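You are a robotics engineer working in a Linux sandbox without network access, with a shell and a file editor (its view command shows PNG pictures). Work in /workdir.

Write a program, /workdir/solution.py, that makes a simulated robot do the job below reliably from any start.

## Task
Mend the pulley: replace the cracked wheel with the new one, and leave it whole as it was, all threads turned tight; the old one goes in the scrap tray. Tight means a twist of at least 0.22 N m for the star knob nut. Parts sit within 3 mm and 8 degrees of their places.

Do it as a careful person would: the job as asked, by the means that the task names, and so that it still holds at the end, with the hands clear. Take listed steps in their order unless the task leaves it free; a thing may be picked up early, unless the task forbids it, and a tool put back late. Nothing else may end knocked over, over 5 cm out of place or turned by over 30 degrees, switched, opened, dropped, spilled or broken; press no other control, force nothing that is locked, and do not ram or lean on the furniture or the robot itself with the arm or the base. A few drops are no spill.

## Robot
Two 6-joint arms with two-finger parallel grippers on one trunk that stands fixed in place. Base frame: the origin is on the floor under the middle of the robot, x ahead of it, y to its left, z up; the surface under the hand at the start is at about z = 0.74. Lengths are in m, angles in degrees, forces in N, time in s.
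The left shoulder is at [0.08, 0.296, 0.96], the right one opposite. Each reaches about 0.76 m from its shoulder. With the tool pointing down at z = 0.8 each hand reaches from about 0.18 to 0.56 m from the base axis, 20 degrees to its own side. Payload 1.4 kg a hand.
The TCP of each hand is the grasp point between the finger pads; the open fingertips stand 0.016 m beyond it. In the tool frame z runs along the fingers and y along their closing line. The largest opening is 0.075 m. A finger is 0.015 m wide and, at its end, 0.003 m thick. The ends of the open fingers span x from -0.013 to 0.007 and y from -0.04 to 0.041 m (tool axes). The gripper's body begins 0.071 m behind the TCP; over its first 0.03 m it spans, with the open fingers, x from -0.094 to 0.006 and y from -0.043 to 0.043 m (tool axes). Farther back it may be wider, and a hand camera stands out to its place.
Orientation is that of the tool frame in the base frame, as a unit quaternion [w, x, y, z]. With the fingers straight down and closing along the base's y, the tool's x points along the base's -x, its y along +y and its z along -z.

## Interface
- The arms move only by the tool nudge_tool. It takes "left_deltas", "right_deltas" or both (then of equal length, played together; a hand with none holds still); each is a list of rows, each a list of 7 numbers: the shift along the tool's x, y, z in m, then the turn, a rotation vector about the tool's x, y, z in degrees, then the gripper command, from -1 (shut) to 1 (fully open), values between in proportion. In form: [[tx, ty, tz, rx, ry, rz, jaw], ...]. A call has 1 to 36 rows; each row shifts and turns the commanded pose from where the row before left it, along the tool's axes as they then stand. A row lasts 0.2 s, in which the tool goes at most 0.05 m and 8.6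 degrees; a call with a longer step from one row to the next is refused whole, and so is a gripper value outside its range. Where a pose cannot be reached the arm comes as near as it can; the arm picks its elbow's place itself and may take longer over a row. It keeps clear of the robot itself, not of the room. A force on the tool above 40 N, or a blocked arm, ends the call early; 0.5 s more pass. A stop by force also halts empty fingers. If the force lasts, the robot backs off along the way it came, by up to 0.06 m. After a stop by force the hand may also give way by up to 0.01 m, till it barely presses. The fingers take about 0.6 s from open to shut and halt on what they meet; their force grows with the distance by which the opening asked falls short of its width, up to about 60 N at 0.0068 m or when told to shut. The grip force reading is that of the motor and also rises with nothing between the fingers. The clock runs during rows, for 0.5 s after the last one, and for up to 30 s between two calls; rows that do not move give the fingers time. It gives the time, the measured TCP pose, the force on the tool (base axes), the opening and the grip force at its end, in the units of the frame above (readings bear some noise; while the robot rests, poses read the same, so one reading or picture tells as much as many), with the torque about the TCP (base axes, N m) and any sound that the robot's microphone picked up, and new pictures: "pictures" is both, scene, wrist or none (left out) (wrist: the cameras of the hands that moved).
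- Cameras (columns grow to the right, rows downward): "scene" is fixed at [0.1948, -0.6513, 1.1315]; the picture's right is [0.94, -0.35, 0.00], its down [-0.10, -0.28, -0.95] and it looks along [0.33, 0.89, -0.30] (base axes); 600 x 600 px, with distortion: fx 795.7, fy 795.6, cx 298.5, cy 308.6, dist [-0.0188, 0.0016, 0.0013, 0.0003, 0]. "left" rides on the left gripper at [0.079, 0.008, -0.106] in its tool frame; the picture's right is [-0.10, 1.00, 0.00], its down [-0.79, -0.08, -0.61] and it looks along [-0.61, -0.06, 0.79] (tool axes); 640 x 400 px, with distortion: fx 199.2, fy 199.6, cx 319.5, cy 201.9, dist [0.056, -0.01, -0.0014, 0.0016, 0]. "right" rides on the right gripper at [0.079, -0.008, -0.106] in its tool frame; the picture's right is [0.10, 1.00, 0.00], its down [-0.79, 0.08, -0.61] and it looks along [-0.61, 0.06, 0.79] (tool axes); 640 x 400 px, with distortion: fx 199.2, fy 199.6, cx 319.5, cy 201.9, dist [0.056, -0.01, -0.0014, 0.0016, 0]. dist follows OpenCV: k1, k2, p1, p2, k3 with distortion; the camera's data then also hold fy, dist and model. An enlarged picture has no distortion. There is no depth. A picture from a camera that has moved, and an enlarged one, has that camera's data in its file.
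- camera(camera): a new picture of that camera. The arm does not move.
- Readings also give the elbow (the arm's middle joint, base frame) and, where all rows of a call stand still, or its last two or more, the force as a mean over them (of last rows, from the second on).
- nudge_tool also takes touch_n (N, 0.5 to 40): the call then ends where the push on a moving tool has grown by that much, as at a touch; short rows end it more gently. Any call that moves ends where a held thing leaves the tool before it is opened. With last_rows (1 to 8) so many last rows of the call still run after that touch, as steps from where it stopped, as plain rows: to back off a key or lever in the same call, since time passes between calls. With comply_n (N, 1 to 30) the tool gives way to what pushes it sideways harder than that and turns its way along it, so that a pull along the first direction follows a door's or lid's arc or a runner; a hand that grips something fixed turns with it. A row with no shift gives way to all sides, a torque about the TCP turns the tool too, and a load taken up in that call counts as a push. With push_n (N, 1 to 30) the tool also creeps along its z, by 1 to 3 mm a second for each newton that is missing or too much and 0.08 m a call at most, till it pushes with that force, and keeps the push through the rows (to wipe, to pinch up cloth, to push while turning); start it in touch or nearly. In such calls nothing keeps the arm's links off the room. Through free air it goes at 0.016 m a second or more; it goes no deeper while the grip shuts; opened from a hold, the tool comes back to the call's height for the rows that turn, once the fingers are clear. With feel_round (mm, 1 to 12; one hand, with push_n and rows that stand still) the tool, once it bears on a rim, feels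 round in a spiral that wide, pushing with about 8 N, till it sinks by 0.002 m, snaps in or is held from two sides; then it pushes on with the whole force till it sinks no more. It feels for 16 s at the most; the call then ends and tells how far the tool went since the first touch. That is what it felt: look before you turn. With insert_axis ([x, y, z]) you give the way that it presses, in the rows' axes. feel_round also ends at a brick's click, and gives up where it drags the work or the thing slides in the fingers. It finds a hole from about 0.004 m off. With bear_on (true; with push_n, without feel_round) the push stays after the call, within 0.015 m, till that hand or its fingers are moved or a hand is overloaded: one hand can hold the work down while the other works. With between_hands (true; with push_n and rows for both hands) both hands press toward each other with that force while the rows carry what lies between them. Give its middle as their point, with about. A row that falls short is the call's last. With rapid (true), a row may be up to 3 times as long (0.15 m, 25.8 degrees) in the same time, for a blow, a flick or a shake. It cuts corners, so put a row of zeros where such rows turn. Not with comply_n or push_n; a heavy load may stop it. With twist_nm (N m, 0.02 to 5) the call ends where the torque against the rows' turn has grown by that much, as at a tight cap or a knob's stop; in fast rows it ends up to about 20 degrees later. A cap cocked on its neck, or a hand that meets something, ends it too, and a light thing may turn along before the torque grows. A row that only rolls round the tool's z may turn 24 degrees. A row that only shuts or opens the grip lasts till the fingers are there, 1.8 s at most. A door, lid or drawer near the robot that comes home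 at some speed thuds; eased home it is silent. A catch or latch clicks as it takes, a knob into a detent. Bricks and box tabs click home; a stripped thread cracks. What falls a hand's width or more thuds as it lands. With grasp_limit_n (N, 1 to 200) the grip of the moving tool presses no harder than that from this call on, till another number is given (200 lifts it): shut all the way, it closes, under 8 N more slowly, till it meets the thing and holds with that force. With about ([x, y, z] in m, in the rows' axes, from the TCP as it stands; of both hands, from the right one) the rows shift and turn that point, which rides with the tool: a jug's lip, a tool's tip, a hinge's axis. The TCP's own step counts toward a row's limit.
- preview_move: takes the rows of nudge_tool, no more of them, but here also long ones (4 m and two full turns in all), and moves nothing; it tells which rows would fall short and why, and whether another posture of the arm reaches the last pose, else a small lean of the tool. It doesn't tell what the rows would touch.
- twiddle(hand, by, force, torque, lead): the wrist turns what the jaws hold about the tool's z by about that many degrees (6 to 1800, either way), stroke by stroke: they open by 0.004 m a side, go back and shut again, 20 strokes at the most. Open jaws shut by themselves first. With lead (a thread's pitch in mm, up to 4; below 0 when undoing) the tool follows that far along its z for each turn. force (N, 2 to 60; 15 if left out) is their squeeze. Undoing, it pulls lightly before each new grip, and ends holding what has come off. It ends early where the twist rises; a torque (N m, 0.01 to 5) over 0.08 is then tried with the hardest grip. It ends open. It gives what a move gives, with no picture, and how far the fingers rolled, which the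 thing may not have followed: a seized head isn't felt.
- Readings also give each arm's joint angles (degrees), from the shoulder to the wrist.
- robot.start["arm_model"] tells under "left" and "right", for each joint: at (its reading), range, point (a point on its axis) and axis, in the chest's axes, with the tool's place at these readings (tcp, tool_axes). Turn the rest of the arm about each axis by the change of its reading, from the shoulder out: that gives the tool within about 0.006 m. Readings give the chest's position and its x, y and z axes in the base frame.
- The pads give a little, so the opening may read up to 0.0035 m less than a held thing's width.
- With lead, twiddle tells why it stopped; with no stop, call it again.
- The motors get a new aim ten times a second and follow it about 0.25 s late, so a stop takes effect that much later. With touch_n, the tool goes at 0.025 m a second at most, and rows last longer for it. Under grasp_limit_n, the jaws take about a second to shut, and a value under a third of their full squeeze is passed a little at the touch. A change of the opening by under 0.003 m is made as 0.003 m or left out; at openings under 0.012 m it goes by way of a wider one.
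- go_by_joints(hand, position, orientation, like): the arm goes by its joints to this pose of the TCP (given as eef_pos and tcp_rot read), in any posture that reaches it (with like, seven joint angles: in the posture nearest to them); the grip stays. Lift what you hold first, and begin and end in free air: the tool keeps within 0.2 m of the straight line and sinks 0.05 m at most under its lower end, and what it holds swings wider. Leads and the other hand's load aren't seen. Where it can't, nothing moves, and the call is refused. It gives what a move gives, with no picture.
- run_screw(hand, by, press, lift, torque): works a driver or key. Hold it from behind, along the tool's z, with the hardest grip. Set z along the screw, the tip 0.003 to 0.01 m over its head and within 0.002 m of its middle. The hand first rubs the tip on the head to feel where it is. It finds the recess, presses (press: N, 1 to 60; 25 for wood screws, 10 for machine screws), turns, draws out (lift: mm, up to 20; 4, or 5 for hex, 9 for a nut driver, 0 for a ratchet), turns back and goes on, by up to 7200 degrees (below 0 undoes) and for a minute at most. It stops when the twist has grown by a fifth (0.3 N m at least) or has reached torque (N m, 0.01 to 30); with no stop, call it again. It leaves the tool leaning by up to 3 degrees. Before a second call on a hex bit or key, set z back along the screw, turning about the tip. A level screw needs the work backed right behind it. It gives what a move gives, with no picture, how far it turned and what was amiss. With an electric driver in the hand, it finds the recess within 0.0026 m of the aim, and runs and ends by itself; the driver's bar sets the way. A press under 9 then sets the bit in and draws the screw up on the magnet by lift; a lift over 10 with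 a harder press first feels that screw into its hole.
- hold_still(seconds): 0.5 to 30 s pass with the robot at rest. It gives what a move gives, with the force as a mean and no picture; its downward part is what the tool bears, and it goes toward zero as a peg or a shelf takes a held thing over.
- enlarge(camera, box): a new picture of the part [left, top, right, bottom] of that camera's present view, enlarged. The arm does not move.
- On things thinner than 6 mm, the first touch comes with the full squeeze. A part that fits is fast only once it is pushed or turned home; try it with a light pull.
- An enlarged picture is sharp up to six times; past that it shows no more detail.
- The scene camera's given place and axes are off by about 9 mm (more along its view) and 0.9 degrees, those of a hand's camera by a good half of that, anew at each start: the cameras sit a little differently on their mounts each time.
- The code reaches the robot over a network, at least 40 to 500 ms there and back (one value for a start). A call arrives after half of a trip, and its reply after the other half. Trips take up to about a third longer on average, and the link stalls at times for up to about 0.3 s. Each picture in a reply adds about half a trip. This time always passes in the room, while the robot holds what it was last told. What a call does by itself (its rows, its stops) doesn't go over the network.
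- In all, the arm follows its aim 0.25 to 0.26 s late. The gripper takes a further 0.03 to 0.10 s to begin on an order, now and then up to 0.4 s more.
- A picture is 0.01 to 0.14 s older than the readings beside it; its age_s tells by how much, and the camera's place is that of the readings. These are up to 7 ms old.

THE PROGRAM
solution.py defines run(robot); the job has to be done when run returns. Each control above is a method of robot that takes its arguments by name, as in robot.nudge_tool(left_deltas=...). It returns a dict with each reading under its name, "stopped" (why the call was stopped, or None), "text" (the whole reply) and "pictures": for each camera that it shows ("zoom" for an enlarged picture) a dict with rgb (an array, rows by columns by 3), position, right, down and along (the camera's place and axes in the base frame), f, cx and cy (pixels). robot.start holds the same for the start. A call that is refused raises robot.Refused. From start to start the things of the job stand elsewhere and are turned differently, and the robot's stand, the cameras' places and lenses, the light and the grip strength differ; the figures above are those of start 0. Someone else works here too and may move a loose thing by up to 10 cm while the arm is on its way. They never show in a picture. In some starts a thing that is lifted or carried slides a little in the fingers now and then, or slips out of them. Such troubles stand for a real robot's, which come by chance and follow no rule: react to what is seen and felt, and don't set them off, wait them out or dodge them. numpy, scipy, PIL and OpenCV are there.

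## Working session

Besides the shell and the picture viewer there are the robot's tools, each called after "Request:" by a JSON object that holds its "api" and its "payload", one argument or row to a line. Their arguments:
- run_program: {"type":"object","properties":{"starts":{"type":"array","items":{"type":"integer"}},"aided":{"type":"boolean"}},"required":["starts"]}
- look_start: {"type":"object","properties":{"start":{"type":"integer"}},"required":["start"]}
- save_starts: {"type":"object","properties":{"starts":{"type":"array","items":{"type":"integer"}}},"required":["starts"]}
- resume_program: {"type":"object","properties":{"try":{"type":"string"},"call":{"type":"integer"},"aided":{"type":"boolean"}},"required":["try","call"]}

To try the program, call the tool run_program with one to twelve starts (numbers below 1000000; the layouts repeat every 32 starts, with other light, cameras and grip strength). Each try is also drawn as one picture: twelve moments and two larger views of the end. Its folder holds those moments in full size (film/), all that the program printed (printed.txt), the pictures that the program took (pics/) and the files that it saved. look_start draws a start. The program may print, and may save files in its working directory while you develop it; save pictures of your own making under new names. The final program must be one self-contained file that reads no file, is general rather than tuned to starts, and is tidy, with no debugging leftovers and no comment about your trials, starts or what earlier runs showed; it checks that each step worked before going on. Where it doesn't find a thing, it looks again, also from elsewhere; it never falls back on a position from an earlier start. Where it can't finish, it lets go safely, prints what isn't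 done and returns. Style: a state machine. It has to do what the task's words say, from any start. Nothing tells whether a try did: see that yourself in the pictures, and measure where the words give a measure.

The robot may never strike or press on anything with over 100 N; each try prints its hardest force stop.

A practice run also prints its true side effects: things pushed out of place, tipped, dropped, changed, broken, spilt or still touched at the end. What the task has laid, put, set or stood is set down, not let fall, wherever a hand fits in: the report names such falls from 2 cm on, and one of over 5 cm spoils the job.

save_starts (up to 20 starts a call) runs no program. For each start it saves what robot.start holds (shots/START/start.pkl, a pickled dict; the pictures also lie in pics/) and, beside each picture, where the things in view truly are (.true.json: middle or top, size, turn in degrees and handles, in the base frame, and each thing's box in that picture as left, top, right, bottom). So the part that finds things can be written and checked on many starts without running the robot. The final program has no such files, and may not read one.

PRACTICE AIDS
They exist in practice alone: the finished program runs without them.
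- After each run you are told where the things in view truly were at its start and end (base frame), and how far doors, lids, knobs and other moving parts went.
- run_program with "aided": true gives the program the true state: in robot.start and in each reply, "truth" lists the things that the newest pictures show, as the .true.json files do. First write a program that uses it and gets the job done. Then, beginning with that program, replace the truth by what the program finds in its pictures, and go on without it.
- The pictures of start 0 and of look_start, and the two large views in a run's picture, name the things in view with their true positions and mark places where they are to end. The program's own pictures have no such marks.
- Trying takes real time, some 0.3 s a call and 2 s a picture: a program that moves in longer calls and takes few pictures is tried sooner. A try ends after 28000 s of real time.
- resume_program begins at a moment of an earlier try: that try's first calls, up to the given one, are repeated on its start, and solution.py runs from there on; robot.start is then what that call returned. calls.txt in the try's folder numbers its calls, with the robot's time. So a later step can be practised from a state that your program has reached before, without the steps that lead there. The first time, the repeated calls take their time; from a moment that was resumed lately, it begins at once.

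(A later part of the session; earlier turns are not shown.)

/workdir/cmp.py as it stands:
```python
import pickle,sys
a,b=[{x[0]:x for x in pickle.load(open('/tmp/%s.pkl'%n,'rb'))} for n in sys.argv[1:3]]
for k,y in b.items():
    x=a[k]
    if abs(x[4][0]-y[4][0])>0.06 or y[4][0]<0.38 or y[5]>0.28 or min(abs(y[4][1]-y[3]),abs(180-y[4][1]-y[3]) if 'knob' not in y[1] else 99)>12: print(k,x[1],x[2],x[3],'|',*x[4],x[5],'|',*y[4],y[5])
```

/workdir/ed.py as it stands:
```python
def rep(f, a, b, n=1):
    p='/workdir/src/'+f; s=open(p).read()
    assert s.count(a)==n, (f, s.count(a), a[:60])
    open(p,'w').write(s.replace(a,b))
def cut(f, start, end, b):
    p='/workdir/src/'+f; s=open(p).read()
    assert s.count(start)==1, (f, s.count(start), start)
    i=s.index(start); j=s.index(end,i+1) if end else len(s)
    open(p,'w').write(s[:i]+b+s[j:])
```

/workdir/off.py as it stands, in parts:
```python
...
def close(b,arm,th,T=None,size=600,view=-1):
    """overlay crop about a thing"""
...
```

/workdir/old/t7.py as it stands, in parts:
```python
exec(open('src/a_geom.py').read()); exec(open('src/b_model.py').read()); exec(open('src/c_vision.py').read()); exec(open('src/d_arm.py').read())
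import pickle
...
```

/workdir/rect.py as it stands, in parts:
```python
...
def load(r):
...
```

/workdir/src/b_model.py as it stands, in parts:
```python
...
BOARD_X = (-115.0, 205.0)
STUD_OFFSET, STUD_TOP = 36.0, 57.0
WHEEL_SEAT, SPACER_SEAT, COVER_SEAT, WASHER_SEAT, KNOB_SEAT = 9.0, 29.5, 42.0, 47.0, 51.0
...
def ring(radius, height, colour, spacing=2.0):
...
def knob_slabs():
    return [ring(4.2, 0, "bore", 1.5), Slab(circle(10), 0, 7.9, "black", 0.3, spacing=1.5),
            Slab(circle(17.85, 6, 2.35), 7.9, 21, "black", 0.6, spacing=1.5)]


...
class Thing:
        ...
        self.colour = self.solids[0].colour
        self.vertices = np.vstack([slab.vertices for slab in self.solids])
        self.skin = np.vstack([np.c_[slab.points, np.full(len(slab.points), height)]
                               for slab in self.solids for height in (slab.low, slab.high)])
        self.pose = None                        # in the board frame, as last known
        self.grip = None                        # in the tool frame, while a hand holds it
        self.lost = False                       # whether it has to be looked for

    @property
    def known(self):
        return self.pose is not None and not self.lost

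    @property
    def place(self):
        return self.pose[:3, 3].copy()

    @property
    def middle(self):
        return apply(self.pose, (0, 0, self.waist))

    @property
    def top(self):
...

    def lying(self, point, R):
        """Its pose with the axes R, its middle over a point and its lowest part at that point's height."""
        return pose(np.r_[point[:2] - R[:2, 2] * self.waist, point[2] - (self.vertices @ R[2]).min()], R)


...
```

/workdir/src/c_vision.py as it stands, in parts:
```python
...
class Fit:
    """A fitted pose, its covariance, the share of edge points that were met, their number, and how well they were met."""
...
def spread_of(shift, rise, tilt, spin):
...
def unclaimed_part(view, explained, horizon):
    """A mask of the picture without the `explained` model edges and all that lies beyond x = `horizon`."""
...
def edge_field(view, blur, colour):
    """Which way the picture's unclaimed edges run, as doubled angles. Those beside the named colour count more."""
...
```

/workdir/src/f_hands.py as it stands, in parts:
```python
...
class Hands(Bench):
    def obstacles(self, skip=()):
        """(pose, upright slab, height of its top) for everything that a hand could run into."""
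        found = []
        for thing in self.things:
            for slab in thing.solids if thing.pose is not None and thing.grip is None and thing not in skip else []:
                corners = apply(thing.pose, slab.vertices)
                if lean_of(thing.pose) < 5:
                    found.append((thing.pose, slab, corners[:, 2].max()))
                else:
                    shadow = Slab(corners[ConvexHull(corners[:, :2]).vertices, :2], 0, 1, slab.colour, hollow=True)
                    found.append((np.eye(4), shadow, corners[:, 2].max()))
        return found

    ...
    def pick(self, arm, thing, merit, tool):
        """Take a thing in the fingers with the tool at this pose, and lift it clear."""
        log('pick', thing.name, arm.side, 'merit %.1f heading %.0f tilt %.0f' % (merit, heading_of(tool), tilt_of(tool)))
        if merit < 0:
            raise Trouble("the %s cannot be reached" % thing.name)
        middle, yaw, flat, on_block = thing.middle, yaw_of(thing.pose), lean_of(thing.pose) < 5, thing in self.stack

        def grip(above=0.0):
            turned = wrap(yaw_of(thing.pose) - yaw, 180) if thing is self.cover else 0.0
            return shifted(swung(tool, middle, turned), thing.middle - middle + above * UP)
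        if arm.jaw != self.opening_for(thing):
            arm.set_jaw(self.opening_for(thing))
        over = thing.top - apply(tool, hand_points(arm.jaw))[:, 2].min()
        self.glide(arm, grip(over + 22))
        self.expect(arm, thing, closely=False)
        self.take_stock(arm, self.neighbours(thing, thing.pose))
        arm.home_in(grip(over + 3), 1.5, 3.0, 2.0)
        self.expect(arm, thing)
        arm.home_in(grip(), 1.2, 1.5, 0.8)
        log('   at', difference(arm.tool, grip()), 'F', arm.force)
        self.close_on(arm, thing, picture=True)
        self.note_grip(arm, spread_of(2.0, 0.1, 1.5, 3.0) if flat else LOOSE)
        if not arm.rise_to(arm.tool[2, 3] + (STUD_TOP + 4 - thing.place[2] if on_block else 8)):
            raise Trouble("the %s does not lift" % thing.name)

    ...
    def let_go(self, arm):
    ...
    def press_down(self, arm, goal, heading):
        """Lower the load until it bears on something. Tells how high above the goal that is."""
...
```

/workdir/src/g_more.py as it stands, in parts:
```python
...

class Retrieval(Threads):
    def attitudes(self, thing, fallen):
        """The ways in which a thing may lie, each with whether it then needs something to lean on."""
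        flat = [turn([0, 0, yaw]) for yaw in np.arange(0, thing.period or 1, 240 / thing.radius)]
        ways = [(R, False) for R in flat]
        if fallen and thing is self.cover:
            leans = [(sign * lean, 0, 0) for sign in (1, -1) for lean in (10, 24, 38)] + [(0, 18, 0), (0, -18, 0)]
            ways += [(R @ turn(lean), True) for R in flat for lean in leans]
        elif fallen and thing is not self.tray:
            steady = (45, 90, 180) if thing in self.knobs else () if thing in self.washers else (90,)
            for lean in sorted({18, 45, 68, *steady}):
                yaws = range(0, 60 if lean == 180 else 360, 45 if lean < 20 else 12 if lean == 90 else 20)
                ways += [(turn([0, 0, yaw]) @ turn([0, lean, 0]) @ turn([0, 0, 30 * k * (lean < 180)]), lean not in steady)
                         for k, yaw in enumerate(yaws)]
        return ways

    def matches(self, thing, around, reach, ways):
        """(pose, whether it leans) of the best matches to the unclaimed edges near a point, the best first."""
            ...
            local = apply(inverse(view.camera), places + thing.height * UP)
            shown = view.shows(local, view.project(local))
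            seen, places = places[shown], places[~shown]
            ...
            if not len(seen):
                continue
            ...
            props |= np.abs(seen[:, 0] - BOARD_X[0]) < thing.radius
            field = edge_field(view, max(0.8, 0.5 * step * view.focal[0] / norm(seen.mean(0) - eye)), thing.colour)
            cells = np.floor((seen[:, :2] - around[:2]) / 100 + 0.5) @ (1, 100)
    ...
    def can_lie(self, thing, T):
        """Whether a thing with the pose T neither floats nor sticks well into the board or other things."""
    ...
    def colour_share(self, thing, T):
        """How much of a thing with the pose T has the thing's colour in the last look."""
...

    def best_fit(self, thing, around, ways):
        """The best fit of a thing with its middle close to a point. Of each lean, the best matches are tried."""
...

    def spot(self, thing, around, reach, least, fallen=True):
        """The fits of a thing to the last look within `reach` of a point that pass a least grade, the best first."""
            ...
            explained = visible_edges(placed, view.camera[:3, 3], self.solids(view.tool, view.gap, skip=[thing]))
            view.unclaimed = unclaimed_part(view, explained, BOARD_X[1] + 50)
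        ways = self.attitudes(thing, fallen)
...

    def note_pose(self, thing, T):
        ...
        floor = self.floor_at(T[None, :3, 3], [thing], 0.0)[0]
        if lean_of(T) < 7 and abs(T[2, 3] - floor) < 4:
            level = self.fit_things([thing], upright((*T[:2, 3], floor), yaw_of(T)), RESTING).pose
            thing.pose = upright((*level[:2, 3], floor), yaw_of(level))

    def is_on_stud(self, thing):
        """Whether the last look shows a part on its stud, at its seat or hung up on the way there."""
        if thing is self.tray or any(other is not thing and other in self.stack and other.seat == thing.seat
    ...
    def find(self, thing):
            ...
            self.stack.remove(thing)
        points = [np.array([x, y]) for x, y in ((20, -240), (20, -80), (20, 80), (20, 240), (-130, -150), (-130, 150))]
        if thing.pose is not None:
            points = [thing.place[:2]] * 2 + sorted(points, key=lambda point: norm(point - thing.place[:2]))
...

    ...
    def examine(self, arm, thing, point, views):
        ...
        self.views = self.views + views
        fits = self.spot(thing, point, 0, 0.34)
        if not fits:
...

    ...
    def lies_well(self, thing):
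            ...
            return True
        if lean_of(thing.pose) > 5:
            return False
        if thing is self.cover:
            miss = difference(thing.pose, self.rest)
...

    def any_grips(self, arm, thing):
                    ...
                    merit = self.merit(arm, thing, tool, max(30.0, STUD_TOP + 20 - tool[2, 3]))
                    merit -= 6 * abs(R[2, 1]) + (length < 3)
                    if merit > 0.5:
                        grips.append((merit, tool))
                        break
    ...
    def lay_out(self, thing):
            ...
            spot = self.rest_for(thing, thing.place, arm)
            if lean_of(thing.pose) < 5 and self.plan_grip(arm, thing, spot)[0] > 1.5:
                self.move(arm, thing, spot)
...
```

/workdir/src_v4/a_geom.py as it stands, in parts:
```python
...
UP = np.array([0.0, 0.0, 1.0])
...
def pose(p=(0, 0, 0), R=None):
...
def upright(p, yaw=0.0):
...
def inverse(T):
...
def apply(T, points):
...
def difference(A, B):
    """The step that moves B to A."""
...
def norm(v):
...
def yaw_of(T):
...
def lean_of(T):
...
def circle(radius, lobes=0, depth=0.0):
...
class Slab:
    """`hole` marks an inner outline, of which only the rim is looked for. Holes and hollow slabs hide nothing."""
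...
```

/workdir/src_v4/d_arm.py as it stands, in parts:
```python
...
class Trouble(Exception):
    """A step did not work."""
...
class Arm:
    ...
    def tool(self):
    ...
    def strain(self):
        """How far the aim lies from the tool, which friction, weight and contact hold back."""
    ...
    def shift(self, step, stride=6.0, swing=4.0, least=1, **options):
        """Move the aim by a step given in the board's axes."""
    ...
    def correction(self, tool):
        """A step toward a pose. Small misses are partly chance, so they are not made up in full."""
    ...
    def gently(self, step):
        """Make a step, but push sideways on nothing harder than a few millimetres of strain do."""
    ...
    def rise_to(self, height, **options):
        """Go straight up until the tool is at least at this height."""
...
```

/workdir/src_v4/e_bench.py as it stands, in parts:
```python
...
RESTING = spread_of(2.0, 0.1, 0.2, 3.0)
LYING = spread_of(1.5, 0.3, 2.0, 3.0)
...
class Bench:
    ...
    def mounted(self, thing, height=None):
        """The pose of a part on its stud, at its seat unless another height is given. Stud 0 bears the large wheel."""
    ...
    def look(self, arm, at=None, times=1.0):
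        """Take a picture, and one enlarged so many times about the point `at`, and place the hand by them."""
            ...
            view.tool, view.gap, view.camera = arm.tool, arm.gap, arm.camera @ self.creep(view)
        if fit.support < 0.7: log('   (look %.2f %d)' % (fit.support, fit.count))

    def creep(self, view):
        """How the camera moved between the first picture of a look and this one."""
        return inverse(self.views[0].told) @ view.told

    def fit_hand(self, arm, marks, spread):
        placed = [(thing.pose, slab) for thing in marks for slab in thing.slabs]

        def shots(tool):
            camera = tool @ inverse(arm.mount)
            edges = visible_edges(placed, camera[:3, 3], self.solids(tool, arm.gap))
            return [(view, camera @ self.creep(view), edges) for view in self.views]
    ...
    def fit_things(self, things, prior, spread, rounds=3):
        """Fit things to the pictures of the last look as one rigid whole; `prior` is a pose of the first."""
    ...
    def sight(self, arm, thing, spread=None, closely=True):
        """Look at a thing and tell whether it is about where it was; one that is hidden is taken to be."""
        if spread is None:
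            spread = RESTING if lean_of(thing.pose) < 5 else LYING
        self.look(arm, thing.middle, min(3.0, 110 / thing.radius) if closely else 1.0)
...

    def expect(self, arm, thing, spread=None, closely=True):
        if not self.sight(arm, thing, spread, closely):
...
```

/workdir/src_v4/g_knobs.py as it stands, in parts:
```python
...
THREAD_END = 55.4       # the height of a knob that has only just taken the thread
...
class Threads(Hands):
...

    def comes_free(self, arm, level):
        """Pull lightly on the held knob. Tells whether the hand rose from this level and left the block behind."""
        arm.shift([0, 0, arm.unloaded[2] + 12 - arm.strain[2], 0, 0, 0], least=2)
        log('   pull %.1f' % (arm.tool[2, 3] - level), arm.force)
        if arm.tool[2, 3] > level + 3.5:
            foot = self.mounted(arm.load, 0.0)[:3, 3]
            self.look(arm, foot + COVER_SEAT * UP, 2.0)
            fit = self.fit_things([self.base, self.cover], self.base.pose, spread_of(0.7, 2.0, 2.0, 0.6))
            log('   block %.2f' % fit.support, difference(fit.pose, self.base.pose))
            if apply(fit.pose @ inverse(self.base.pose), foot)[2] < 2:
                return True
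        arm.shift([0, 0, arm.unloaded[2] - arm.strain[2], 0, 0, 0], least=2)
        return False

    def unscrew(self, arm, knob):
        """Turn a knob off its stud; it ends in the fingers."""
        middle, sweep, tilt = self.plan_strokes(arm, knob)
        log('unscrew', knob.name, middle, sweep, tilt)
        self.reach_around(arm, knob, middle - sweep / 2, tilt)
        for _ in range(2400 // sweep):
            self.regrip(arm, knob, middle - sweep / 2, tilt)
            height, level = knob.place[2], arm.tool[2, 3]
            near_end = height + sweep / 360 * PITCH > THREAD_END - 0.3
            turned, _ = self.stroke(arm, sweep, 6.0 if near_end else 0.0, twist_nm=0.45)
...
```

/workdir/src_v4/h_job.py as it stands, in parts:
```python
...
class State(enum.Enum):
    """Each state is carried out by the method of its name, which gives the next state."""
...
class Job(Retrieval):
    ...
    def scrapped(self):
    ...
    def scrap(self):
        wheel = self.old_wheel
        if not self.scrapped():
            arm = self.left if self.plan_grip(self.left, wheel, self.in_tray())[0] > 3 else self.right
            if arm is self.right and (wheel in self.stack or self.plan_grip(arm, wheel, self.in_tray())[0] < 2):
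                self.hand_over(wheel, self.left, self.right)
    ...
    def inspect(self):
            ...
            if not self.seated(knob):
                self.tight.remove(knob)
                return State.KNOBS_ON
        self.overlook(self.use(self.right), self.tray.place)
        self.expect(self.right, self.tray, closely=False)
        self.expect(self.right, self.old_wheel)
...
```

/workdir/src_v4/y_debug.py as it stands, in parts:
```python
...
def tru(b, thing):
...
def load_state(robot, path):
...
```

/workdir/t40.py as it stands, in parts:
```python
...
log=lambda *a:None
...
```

```bash
cd /workdir && cat > /tmp/e.py <<'EOF'
exec(open('/workdir/ed.py').read())
cut('g_more.py','    def best_fit(','    def spot(','''    def graded_fit(self, thing, T, leans):
        """A fit of a thing from a rough pose, graded by its edges, its colour and whether it can lie so."""
        spread = spread_of(2.5, 2, 8, 8) if leans else spread_of(2.5, 0.5, 1.5, 8)
        if thing in self.knobs:
            spread[3:, 3:] += 15 ** 2 * np.outer(T[:3, 2], T[:3, 2])
        fit = self.fit_things([thing], T, spread, rounds=4)
        fit.grade = fit.grade * min(1.0, 0.4 + 0.8 * self.colour_share(thing, fit.pose)) - 0.03 * leans
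        fit.grade *= fit.count > 30 and self.can_lie(thing, fit.pose)
        return fit

    def best_fit(self, thing, around, ways):
        """The best fit of a thing with its middle close to a point. Of each lean, the best matches are tried."""
        fits = [(Fit(None, None), False)]
        tries = collections.Counter(round(lean_of(R)) for R, _ in ways)
        for T, leans in self.matches(thing, around, max(12, thing.radius / 4), ways):
            if tries[round(lean_of(T))] > 0:
                tries[round(lean_of(T))] -= 20 if thing is self.cover else 7 if leans else 3
                fits.append((self.graded_fit(thing, T, leans), leans))
        for fit, leans in sorted(fits, key=lambda pair: -pair[0].grade)[:5]:
            for spin in ((0, 20, -20) if thing in self.knobs else (0,)) if fit.grade > 0.22 else ():
                fits.append((self.graded_fit(thing, fit.pose @ upright((0, 0, 0), spin), leans), leans))
        for fit, _ in sorted(fits[1:], key=lambda pair: -pair[0].grade)[:2]: log('      candidate', thing.name, '%.2f %.2f %d' % (fit.support, fit.grade, fit.count), apply(fit.pose, (0, 0, thing.height / 2)), fit.pose[:3, 2])
        return max((fit for fit, _ in fits), key=lambda fit: fit.grade)

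''')
rep('g_more.py','''            view.unclaimed = unclaimed_part(view, explained, BOARD_X[1] + 50)''','''            view.unclaimed = np.maximum(unclaimed_part(view, explained, BOARD_X[1] + 50), 0.0 if reach else 0.7)''')
EOF
python3 /tmp/e.py; (time timeout 578 python3 t40.py v2 'knob|cover') 2>&1 | head -5; python3 cmp.py v1 v2
```

```text
235 83
wide 45 hit 41 mean grade 0.579 false>.28 7 cpu 562
examine 38 hit 36 mean grade 0.619 false>.28 1 cpu 255

real	6m58.325s
031_start1/spot21 knob 1 130 9.0 | 0.5 42 0.22 | 0 0 0.53
031_start1/spot23 knob 1 0 9.0 | 0 0 0.4 | 0 0 0.48
031_start14/spot11 cover 130 38.0 | 0.52 14 0 | 0.52 14 0
031_start14/spot12 cover 0 38.0 | 0.48 14 0 | 0.54 38 0
031_start17/spot11 knob 1 130 180.0 | 0.58 179 0.52 | 0.58 179 0.52
031_start17/spot13 knob 2 130 42.0 | 0.57 2 0.34 | 0.57 2 0.38
031_start17/spot14 knob 2 0 42.0 | 0.33 42 0 | 0.35 43 0
031_start17/spot15 knob 2 130 42.0 | 0.53 2 0.18 | 0.53 4 0.18
031_start17/spot17 knob 2 130 42.0 | 0.52 3 0.36 | 0.53 4 0.38
031_start17/spot19 knob 2 130 42.0 | 0.49 3 0.16 | 0.5 86 0.16
031_start4/spot4 knob 1 0 0.0 | 0.39 1 0 | 0.61 1 0
031_start4/spot6 knob 2 0 62.0 | 0.47 63 0 | 0.59 62 0
031_start4/spot13 cover 130 42.0 | 0 0 0.25 | 0 0 0.25
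031_start4/spot15 cover 130 42.0 | 0 0 0.19 | 0 0 0.19
031_start4/spot18 cover 130 42.0 | 0.47 31 0.27 | 0 0 0.38
031_start7/spot10 cover 0 37.0 | 0.44 33 0 | 0.58 32 0
031_start7/spot11 knob 2 130 0.0 | 0.62 43 0 | 0.68 42 0
031_start8/spot40 knob 2 130 42.0 | 0.59 43 0.36 | 0.64 41 0.37
029_start1/spot3 cover 130 40.0 | 0.54 18 0 | 0.54 18 0
029_start1/spot4 cover 130 40.0 | 0.45 19 0.26 | 0.45 17 0.27
029_start1/spot5 cover 0 40.0 | 0.42 36 0 | 0.58 39 0
029_start1/spot11 knob 1 0 90.0 | 0.46 91 0 | 0.57 90 0
029_start1/spot15 cover 0 39.0 | 0.59 28 0 | 0.73 38 0
029_start1/spot17 cover 0 39.0 | 0.57 35 0 | 0.67 36 0
029_start16/spot5 knob 2 130 0.0 | 0.58 1 0.36 | 0.6 1 0.37
029_start16/spot6 knob 2 0 0.0 | 0.57 1 0 | 0.64 0 0
029_start5/spot7 cover 130 37.0 | 0.5 19 0 | 0.5 19 0
029_start5/spot8 cover 0 37.0 | 0.58 36 0 | 0.56 24 0
029_start5/spot12 knob 2 0 42.0 | 0.39 85 0 | 0.41 83 0
029_start5/spot17 cover 130 37.0 | 0.57 17 0.27 | 0.57 17 0.27
029_start5/spot18 cover 0 37.0 | 0.51 37 0 | 0.58 37 0
029_start5/spot20 cover 130 37.0 | 0.57 18 0.2 | 0.57 18 0.2
029_start5/spot21 cover 0 37.0 | 0.51 37 0 | 0.59 36 0
029_start6/spot7 knob 2 130 0.0 | 0.49 42 0.18 | 0.53 39 0.18
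029_start6/spot8 knob 2 0 0.0 | 0.53 1 0 | 0.65 1 0
```

```bash
cd /workdir && cat > t41.py <<'EOF'
exec(open('/workdir/off.py').read())
ims=[]
for p in sys.argv[1:]:
    p='/workdir/runs/'+p
    a=pickle.load(open(p+'.args','rb'));b=load_state(None,p+'.pkl');th=[x for x in b.things if x.name==a[0]][0]
    print(p,a[1])
    fs=b.spot(th,a[1],a[2],0.1)
    T=fs[0].pose
    ims.append(np.hstack([close(b,b.left,th,T,400,v) for v in (1,-1)]))
cv2.imwrite('/tmp/m.png',np.vstack(ims))
EOF
python3 t41.py 031_start17/spot14 029_start5/spot12 029_start5/spot8
```

```text
/workdir/runs/031_start17/spot14 [-171.56   64.78    5.04]
      candidate knob 2 0.41 0.35 490 [-175.37   65.75    3.99] [0.5  0.46 0.73]
      candidate knob 2 0.38 0.34 458 [-173.91   64.92    1.41] [-0.    0.04  1.  ]
/workdir/runs/029_start5/spot12 [-191.51   85.98    9.76]
      candidate knob 2 0.48 0.41 722 [-192.52   87.57    8.79] [ 0.61 -0.78  0.12]
      candidate knob 2 0.47 0.40 720 [-192.55   87.59    8.84] [ 0.61 -0.78  0.12]
/workdir/runs/029_start5/spot8 [-45.09  58.49  15.75]
      candidate cover 0.62 0.56 722 [-43.81  57.78  13.15] [-0.4   0.08  0.91]
      candidate cover 0.65 0.56 996 [-45.27  57.97  15.8 ] [-0.58  0.11  0.81]
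```

View /tmp/m.png

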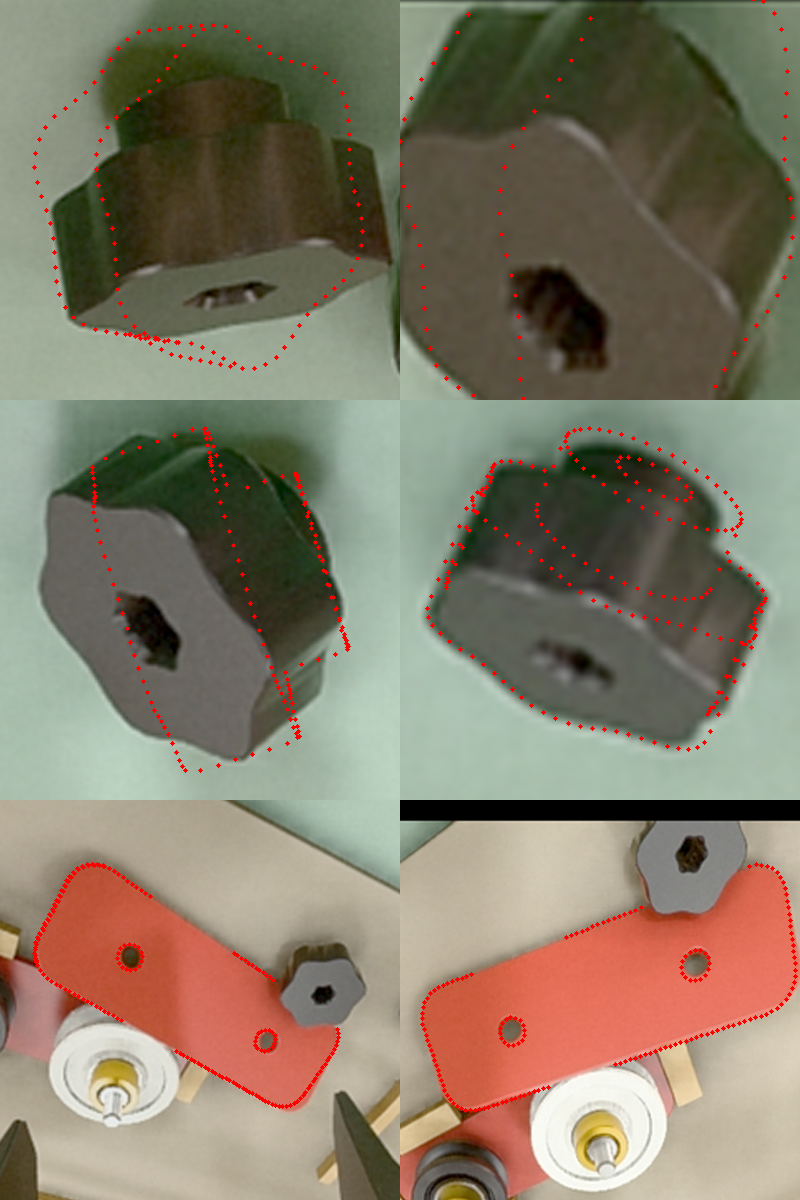

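```bash
cd /workdir && cat > /tmp/e.py <<'EOF'
exec(open('/workdir/ed.py').read())
rep('g_more.py','''max(0.8, 0.5 * step * view.focal[0]''','''max(0.8, max(1.0, step / 2) * view.focal[0]''')
rep('g_more.py','''            field = edge_field(view, max(0.8, max(1.0, step / 2) * view.focal[0] / norm(seen.mean(0) - eye)), thing.colour)''',
'''            blur = max(1.0, step / 2) * view.focal[0] / norm(seen.mean(0) - eye)
            field = edge_field(view, max(0.8, blur), thing.colour)''')
rep('g_more.py','''steady = (45, 90, 180)''','''steady = (42, 90, 180)''')
rep('g_more.py','''sorted({18, 45, 68, *steady})''','''sorted({18, 42, 66, *steady})''')
rep('g_more.py','''else 7 if leans else 3
''','''else 7 if leans else 2
''')
rep('b_model.py','''    return [ring(4.2, 0, "bore", 1.5), Slab(circle(10), 0, 7.9, "black", 0.3, spacing=1.5),
            Slab(circle(17.85, 6, 2.35), 7.9, 21, "black", 0.6, spacing=1.5)]''','''    return [ring(4.2, 0, "bore", 1.5), Slab(circle(10), 0, 7.9, "black", 0.3, spacing=1.5),
            Slab(circle(17.85, 6, 2.35), 7.9, 21, "black", 0.6, spacing=1.5),
            Slab(circle(5.1, 6, 0.7), 21, 21, "bore", hole=True)]''')
EOF
python3 /tmp/e.py; python3 t41.py 031_start17/spot14 029_start5/spot12 031_start13/spot12
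```

```text
/workdir/runs/031_start17/spot14 [-171.56   64.78    5.04]
      candidate knob 2 0.77 0.64 585 [-172.03   66.74    5.6 ] [ 0.19 -0.64  0.74]
      candidate knob 2 0.77 0.64 585 [-172.03   66.72    5.59] [ 0.19 -0.64  0.74]
/workdir/runs/029_start5/spot12 [-191.51   85.98    9.76]
      candidate knob 2 0.79 0.67 622 [-190.16   85.88    4.75] [ 0.31 -0.58  0.75]
      candidate knob 2 0.78 0.66 648 [-190.21   85.88    4.87] [ 0.31 -0.58  0.75]
/workdir/runs/031_start13/spot12 [-70.09 100.54  13.77]
      candidate knob 1 0.94 0.79 540 [-69.99 100.47   9.97] [0.01 0.   1.  ]
      candidate knob 1 0.94 0.79 540 [-69.99 100.47   9.97] [0.01 0.   1.  ]
```

View /tmp/m.png

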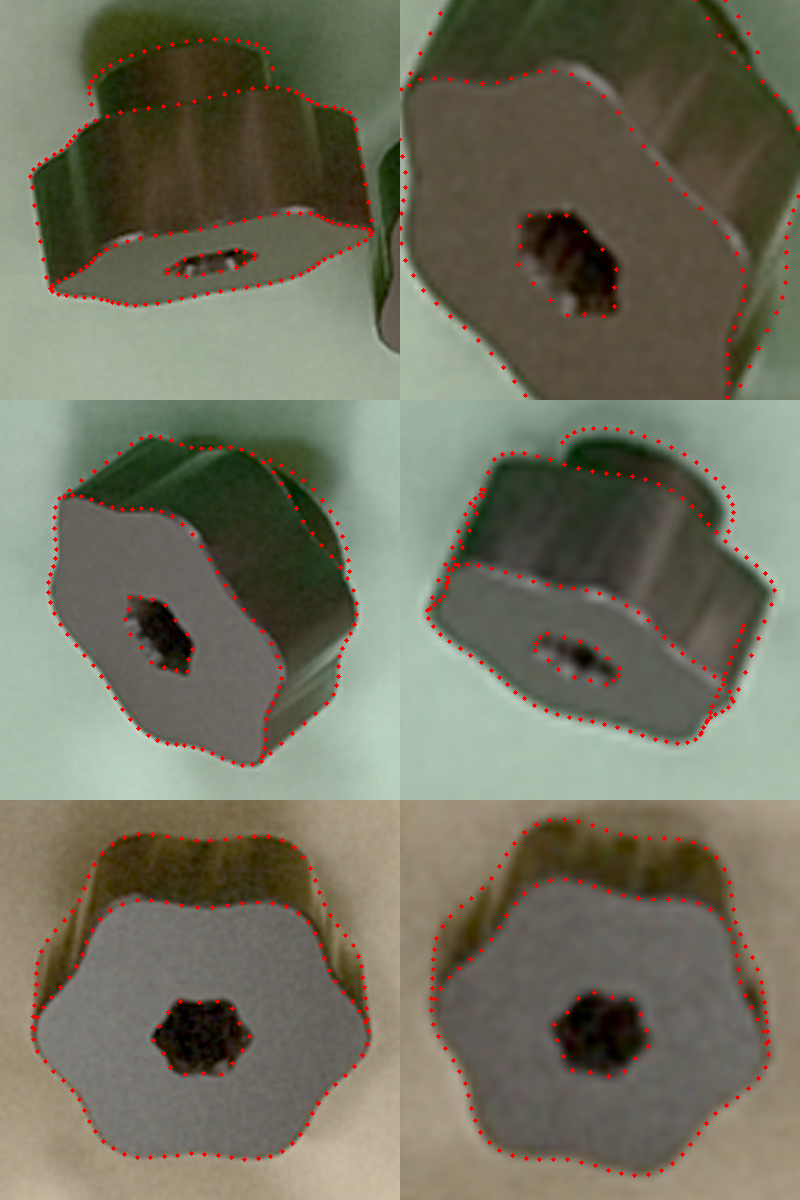

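```bash
cd /workdir && cat > /tmp/e.py <<'EOF'
exec(open('/workdir/ed.py').read())
cut('g_knobs.py','    def comes_free(','    def unscrew(','''    def comes_free(self, arm, level):
        """Pull lightly on the held knob. Tells whether the hand rose from this level and left the block behind.

        The block only stands between its cleats, so the pull grows in steps too small to lift it over them.
        """
        before = arm.tool
        for pull in (6, 8, 10, 12):
            if arm.tool[2, 3] < level + 3.5:
                arm.shift([0, 0, max(0.0, arm.unloaded[2] + pull - arm.strain[2]), 0, 0, 0])
        log('   pull %.1f' % (arm.tool[2, 3] - level), arm.force)
        if arm.tool[2, 3] > level + 3.5:
            foot = self.mounted(arm.load, 0.0)[:3, 3]
            self.look(arm, foot + COVER_SEAT * UP, 2.0)
            fit = self.fit_things([self.base, self.cover], self.base.pose, spread_of(0.7, 2.0, 2.0, 0.6))
            log('   block %.2f' % fit.support, difference(fit.pose, self.base.pose))
            if apply(fit.pose @ inverse(self.base.pose), foot)[2] < 1.2:
                return True
        step = arm.correction(before)
        step[2] = arm.unloaded[2] - arm.strain[2] + min(0.0, level - arm.tool[2, 3])
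        arm.gently(step)
        return False

''')
EOF
grep -h -B2 -A1 "^   pull" runs/031_start21/log.txt | cut -c1-100 | head -40
```

```text
   gap 34.3
   stroke 119 False Tz -0.08 rise 0.8 F [-1.3  1.  -1.7]
   pull 1.0 [-10.4   2.2  -5.2]
   sight knob 1 0.77 130 [-0.42 36.22 55.5 ] lean 0.2 TRUE [ 0.  36.  55.5] t0
   gap 34.3
   stroke 120 False Tz 0.02 rise 2.6 F [ 9.2 -1.3 -0.3]
   pull 7.3 [-0.3 -0.2 -0.7]
   block 0.75 [ 0.08  0.24 -0.41  0.04 -0.07 -0.14]
--
   gap 34.0
   stroke 120 False Tz -0.01 rise 0.6 F [-2.9  0.6 -1. ]
   pull 1.0 [-4.7  2.2 -5.1]
   sight knob 2 0.78 129 [ -0.59 -34.96  55.39] lean 0.2 TRUE [ -1.  -36.   55.5] t0
   gap 34.0
   stroke 120 False Tz -0.03 rise 1.0 F [-2.4  0.1 -1.6]
   pull 1.3 [-3.9  2.1 -4.4]
   sight knob 2 0.76 129 [ -0.5  -34.87  55.75] lean 0.2 TRUE [ -1.  -36.   55.5] t0
   gap 34.0
   stroke 120 False Tz -0.04 rise 0.7 F [ 1.6 -1.6 -2.3]
   pull 0.8 [-2.3  1.7 -5.3]
   sight knob 2 0.77 128 [ -0.48 -34.84  56.17] lean 0.2 TRUE [ -1.  -35.   55.5] t0
   gap 34.0
   stroke 120 False Tz -0.01 rise 7.7 F [-3.3  1.  -2. ]
   pull 17.7 [-2.1  0.6 -0.9]
   block 0.85 [ 0.02 -0.29 -0.55  0.16  0.02 -0.04]
--
   landed [0.07 0.61 0.73] aside (0, 0)
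   stroke -120 False Tz 0.05 rise -0.5 F [-3.   0.6  2. ]
   pull 0.6 [-3.3 -0.2 -4.4]
   sight knob 1 0.70 124 [ 0.09 36.54 54.55] lean 0.3 TRUE [ 0.  36.  55.5] t0
--
   landed [-0.16  0.72  0.56] aside (0, 0)
   stroke -120 False Tz 0.06 rise -0.5 F [-3.9  2.   2.9]
   pull 1.3 [-4.6  0.4 -5.7]
   sight knob 2 0.78 132 [ -0.2  -36.57  55.61] lean 0.4 TRUE [  0.  -36.   55.5] t0
```

```bash
cd /workdir && sed -i 's/level + 3.5/level + 4/' /tmp/e.py && cat >> /tmp/e.py <<'EOF'
rep('b_model.py','''    def lying(self, point, R):''','''    @property
    def flat(self):
        """Whether it lies level and the right way up."""
        return lean_of(self.pose) < 8 and np.ptp(self.vertices[:, :2] @ self.pose[2, :2]) < 3.5

    def lying(self, point, R):''')
rep('e_bench.py','''RESTING if lean_of(thing.pose) < 5 else LYING''','''RESTING if thing.flat else LYING''')
cut('e_bench.py','''        if fit.support < 0.7:
            shifted_off''','''    def expect(''','''        if fit.support < 0.7:
            shifted_off = self.fit_things([thing], thing.pose, spread + spread_of(3, 0, 0, 10))
            fit = shifted_off if shifted_off.support > fit.support + 0.03 else fit
        log('   sight', thing.name, '%.2f %d' % (fit.support, fit.count), fit.pose[:3, 3], 'lean %.1f' % lean_of(fit.pose), tru(self, thing))
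        if fit.support < 0.62 and not closely:
            return self.sight(arm, thing, spread)
        if fit.support < (0.4 if norm(fit.pose[:3, 3] - thing.place) < 1.5 else 0.5):
            return False
        thing.pose = upright((*fit.pose[:2, 3], thing.place[2]), yaw_of(fit.pose)) if spread is RESTING else fit.pose
        return True

''')
rep('f_hands.py','''                if lean_of(thing.pose) < 5:
                    found''','''                if thing.flat:
                    found''')
rep('f_hands.py','''yaw_of(thing.pose), lean_of(thing.pose) < 5, thing in self.stack''','''yaw_of(thing.pose), thing.flat, thing in self.stack''')
rep('f_hands.py','''        if not arm.rise_to(arm.tool[2, 3] + (STUD_TOP + 4 - thing.place[2] if on_block else 8)):
            raise''','''        resting = thing.pose
        if not arm.rise_to(arm.tool[2, 3] + (STUD_TOP + 4 - thing.place[2] if on_block else 8)):
            self.press_down(arm, resting, None)
            self.let_go(arm)
            thing.lost = True
            raise''')
rep('g_more.py','''        if lean_of(T) < 7 and abs(T[2, 3] - floor) < 4:''','''        if thing.flat and abs(T[2, 3] - floor) < 3:''')
rep('g_more.py','''            thing.pose = upright((*level[:2, 3], floor), yaw_of(level))
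''','''            thing.pose = upright((*level[:2, 3], floor), yaw_of(level))
        if thing in self.knobs and lean_of(T) < 12 and norm(T[:3, 3] - self.mounted(thing, THREAD_END)[:3, 3]) < 6:
            self.stack.append(thing)
''')
rep('g_more.py','''        if lean_of(thing.pose) > 5:
            return False
        if thing is self.cover:''','''        if not thing.flat:
            return False
        if thing is self.cover:''')
rep('g_more.py','''            if lean_of(thing.pose) < 5 and self.plan_grip''','''            if thing.flat and self.plan_grip''')
rep('g_more.py','''                    merit -= 6 * abs(R[2, 1]) + (length < 3)
                    if merit > 0.5:
                        grips.append((merit, tool))''','''                    flaws = 6 * abs(R[2, 1]) + (length < 3)
                    if merit > max(1.5, flaws + 0.5):
                        grips.append((merit - flaws, tool))''')
rep('g_more.py','''self.spot(thing, point, 0, 0.34)''','''self.spot(thing, point, 0, 0.38)''')
rep('g_more.py','''        points = [np.array([x, y]) for x, y in ((20, -240), (20, -80), (20, 80), (20, 240), (-130, -150), (-130, 150))]
''','''        points = list(SEARCH_POINTS)
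''')
rep('g_more.py','''class Retrieval(Threads):''','''SEARCH_POINTS = np.array([(20, -240), (20, -80), (20, 80), (20, 240), (-170, -200), (-170, 0), (-170, 200)], float)


class Retrieval(Threads):''')
rep('h_job.py','''                self.tight.remove(knob)
                return State.KNOBS_ON
''','''                self.tight.remove(knob)
                self.step = State.KNOBS_ON
                raise Trouble("the %s is not down on its seat" % knob.name)
''')
rep('h_job.py','''        if not self.scrapped():
            return State.SCRAP
''','''        if not self.scrapped():
            raise Trouble("the cracked wheel is not in the tray")
''')
EOF
python3 /tmp/e.py; grep -n "lean_of" src/[e-h]*.py | grep -v "log(" | cut -c1-170; ./lg2.sh 031_start8 | grep -A400 "DROP spacer" | grep -v -e "^ sight" -e "^ at " -e "^ gripped" -e "^ load" | head -40
```

```text
src/f_hands.py:337:        return thing in self.stack and norm(miss[:2]) < 2.5 and abs(miss[2]) < 2.0 and lean_of(thing.pose) < 5
src/g_more.py:97:        tries = collections.Counter(round(lean_of(R)) for R, _ in ways)
src/g_more.py:99:            if tries[round(lean_of(T))] > 0:
src/g_more.py:100:                tries[round(lean_of(T))] -= 20 if thing is self.cover else 7 if leans else 2
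src/g_more.py:138:        if thing in self.knobs and lean_of(T) < 12 and norm(T[:3, 3] - self.mounted(thing, THREAD_END)[:3, 3]) < 6:
src/g_more.py:259:        lean = lean_of(R)
 DROP spacer 1 row 1 of 8
!!TROUBLE STRIP the spacer 1 slipped out of the fingers
== RECOVER
 on stud? 0.44 140 [-1.69 37.03 28.8 ] TRUE [-21. 25. 39.] t90
 on stud? 0.45 140 [-1.67 37.06 28.64] TRUE [-21. 25. 39.] t90
 found spacer 1 0.58 [-29.81 -240.93 14.6 ] [0. 0.96 0.29] TRUE [1. -36. 29.] t0
== STRIP
== SCRAP
pick cracked wheel left merit 9.8 heading -33 tilt 14
 DROP cracked wheel row 8 of 10
!!TROUBLE SCRAP the cracked wheel slipped out of the fingers
== RECOVER
 found cracked wheel 0.72 [-131.44 32.69 7.1 ] [-0.22 0. 0.98] TRUE [-131. 32. 7.] t12
 found knob 2 0.71 [-90.61 65.57 11.64] [-0.42 -0.42 0.8 ] TRUE [-91. 66. 14.] t42
lay out knob 2 lean 37 -> 0 [-81.15 -20. 0. ]
pick knob 2 left merit 8.8 heading 29 tilt 31
 found knob 2 0.85 [-82.69 -19.21 10.5 ] [0. 0. 1.] TRUE [-82. -19. -0.5] t0
lay out cracked wheel lean 12 -> 0 [-170. 30. -9.]
pick cracked wheel left merit 8.8 heading -89 tilt 13
 found cracked wheel 0.79 [-170.39 30.03 1. ] [0. -0. 1.] TRUE [-170. 30. -9.] t0
== SCRAP
pick cracked wheel right merit 9.4 heading 60 tilt 14
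!!TROUBLE SCRAP the spacer 1 is not where it should be
== RECOVER
 DROP cracked wheel row 10 of 13
!!TROUBLE RECOVER the cracked wheel slipped out of the fingers
== RECOVER
 found cracked wheel 0.65 [-61.25 -211.53 23.66] [-0.35 -0.37 0.86] TRUE [-61. -211. 23.] t29
 found spacer 1 0.55 [-42.93 -327.96 14.39] [0.87 0.01 0.49] TRUE [1. -36. 29.] t0
lay out cracked wheel lean 31 -> 0 [-170. -210. -9.]
pick cracked wheel left merit 8.6 heading -112 tilt 8
!!TROUBLE RECOVER the spacer 1 is not where it should be
== RECOVER
lay out cracked wheel lean 31 -> 0 [-170. -210. -9.]
pick cracked wheel left merit 7.9 heading -98 tilt 12
 found cracked wheel 0.78 [-168.35 -209.52 1. ] [0. 0. 1.] TRUE [-168. -210. -9.] t0
!!TROUBLE RECOVER the spacer 1 is nowhere to be seen
== RECOVER
!!TROUBLE RECOVER the spacer 1 is nowhere to be seen
During handling of the above exception, another exception occurred:
```

```bash
cd /workdir && grep -A60 "DROP spacer" runs/031_start8/log.txt | grep "STATE spot" | head -4; n=$(grep -A60 "DROP spacer" runs/031_start8/log.txt | grep -o "spot[0-9]*" | head -3 | sed 's/^/031_start8\//'); sed -i 's/    T=fs\[0\].pose/    T=fs[0].pose if fs and not os.environ.get("AT") else th.lying(np.array(eval(os.environ["AT"]),float),turn([0,90,0]))/' t41.py; AT="(-21,25,29)" python3 t41.py $n
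```

```text
STATE spot17.pkl call 523 t 1292 cpu 251
STATE spot18.pkl call 525 t 1300 cpu 256
STATE spot19.pkl call 527 t 1310 cpu 262
STATE spot20.pkl call 529 t 1320 cpu 269
/workdir/runs/031_start8/spot17 [-45.84  10.85]
      candidate spacer 1 0.35 0.17 156 [-6.96 44.35 39.62] [ 0.45 -0.89 -0.  ]
      candidate spacer 1 0.36 0.17 158 [-6.99 44.37 39.64] [-0.46  0.89  0.  ]
      candidate spacer 1 0.29 0.07 106 [98.27 31.1  11.13] [ 0.44  0.9  -0.01]
      candidate spacer 1 0.29 0.07 104 [98.09 30.88 11.17] [-0.43 -0.91  0.01]
      candidate spacer 1 0.49 0.32 156 [-37.89 -27.88  13.15] [ 0.84 -0.13  0.52]
      candidate spacer 1 0.51 0.31 156 [-37.95 -27.99  13.24] [ 0.84 -0.12  0.53]
/workdir/runs/031_start8/spot18 [-45.84  10.85]
      candidate spacer 1 0.52 0.11 52 [  6.11 139.34  11.02] [ 0.8  -0.6   0.01]
      candidate spacer 1 0.54 0.11 52 [  5.12 138.19  10.97] [-0.79  0.61 -0.01]
      candidate spacer 1 0.34 0.20 108 [-37.38 -37.37  12.73] [ 0.9  -0.11  0.42]
      candidate spacer 1 0.25 0.16 158 [-33.56 -38.9   17.55] [-0.85 -0.53 -0.01]
      candidate spacer 1 0.56 0.12 50 [  5.49 139.26  10.93] [ 0.84 -0.55  0.  ]
      candidate spacer 1 0.56 0.12 52 [  5.61 139.43  10.94] [-0.84  0.54 -0.  ]
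/workdir/runs/031_start8/spot19 [20 80]
      candidate spacer 1 0.27 0.11 102 [102.81 -32.07  10.99] [ 0.58 -0.82 -0.01]
      candidate spacer 1 0.25 0.11 102 [103.46 -32.16  11.08] [-0.63  0.77  0.01]
      candidate spacer 1 0.31 0.22 158 [-10.33  49.58  52.52] [ 0.18 -0.98  0.  ]
      candidate spacer 1 0.37 0.21 130 [-0.06 44.14 39.61] [1.   0.05 0.  ]
      candidate spacer 1 0.38 0.27 158 [-21.98  25.42  39.45] [-0.94 -0.34 -0.01]
      candidate spacer 1 0.39 0.27 158 [-21.84  25.35  39.31] [-0.94 -0.34 -0.02]
```

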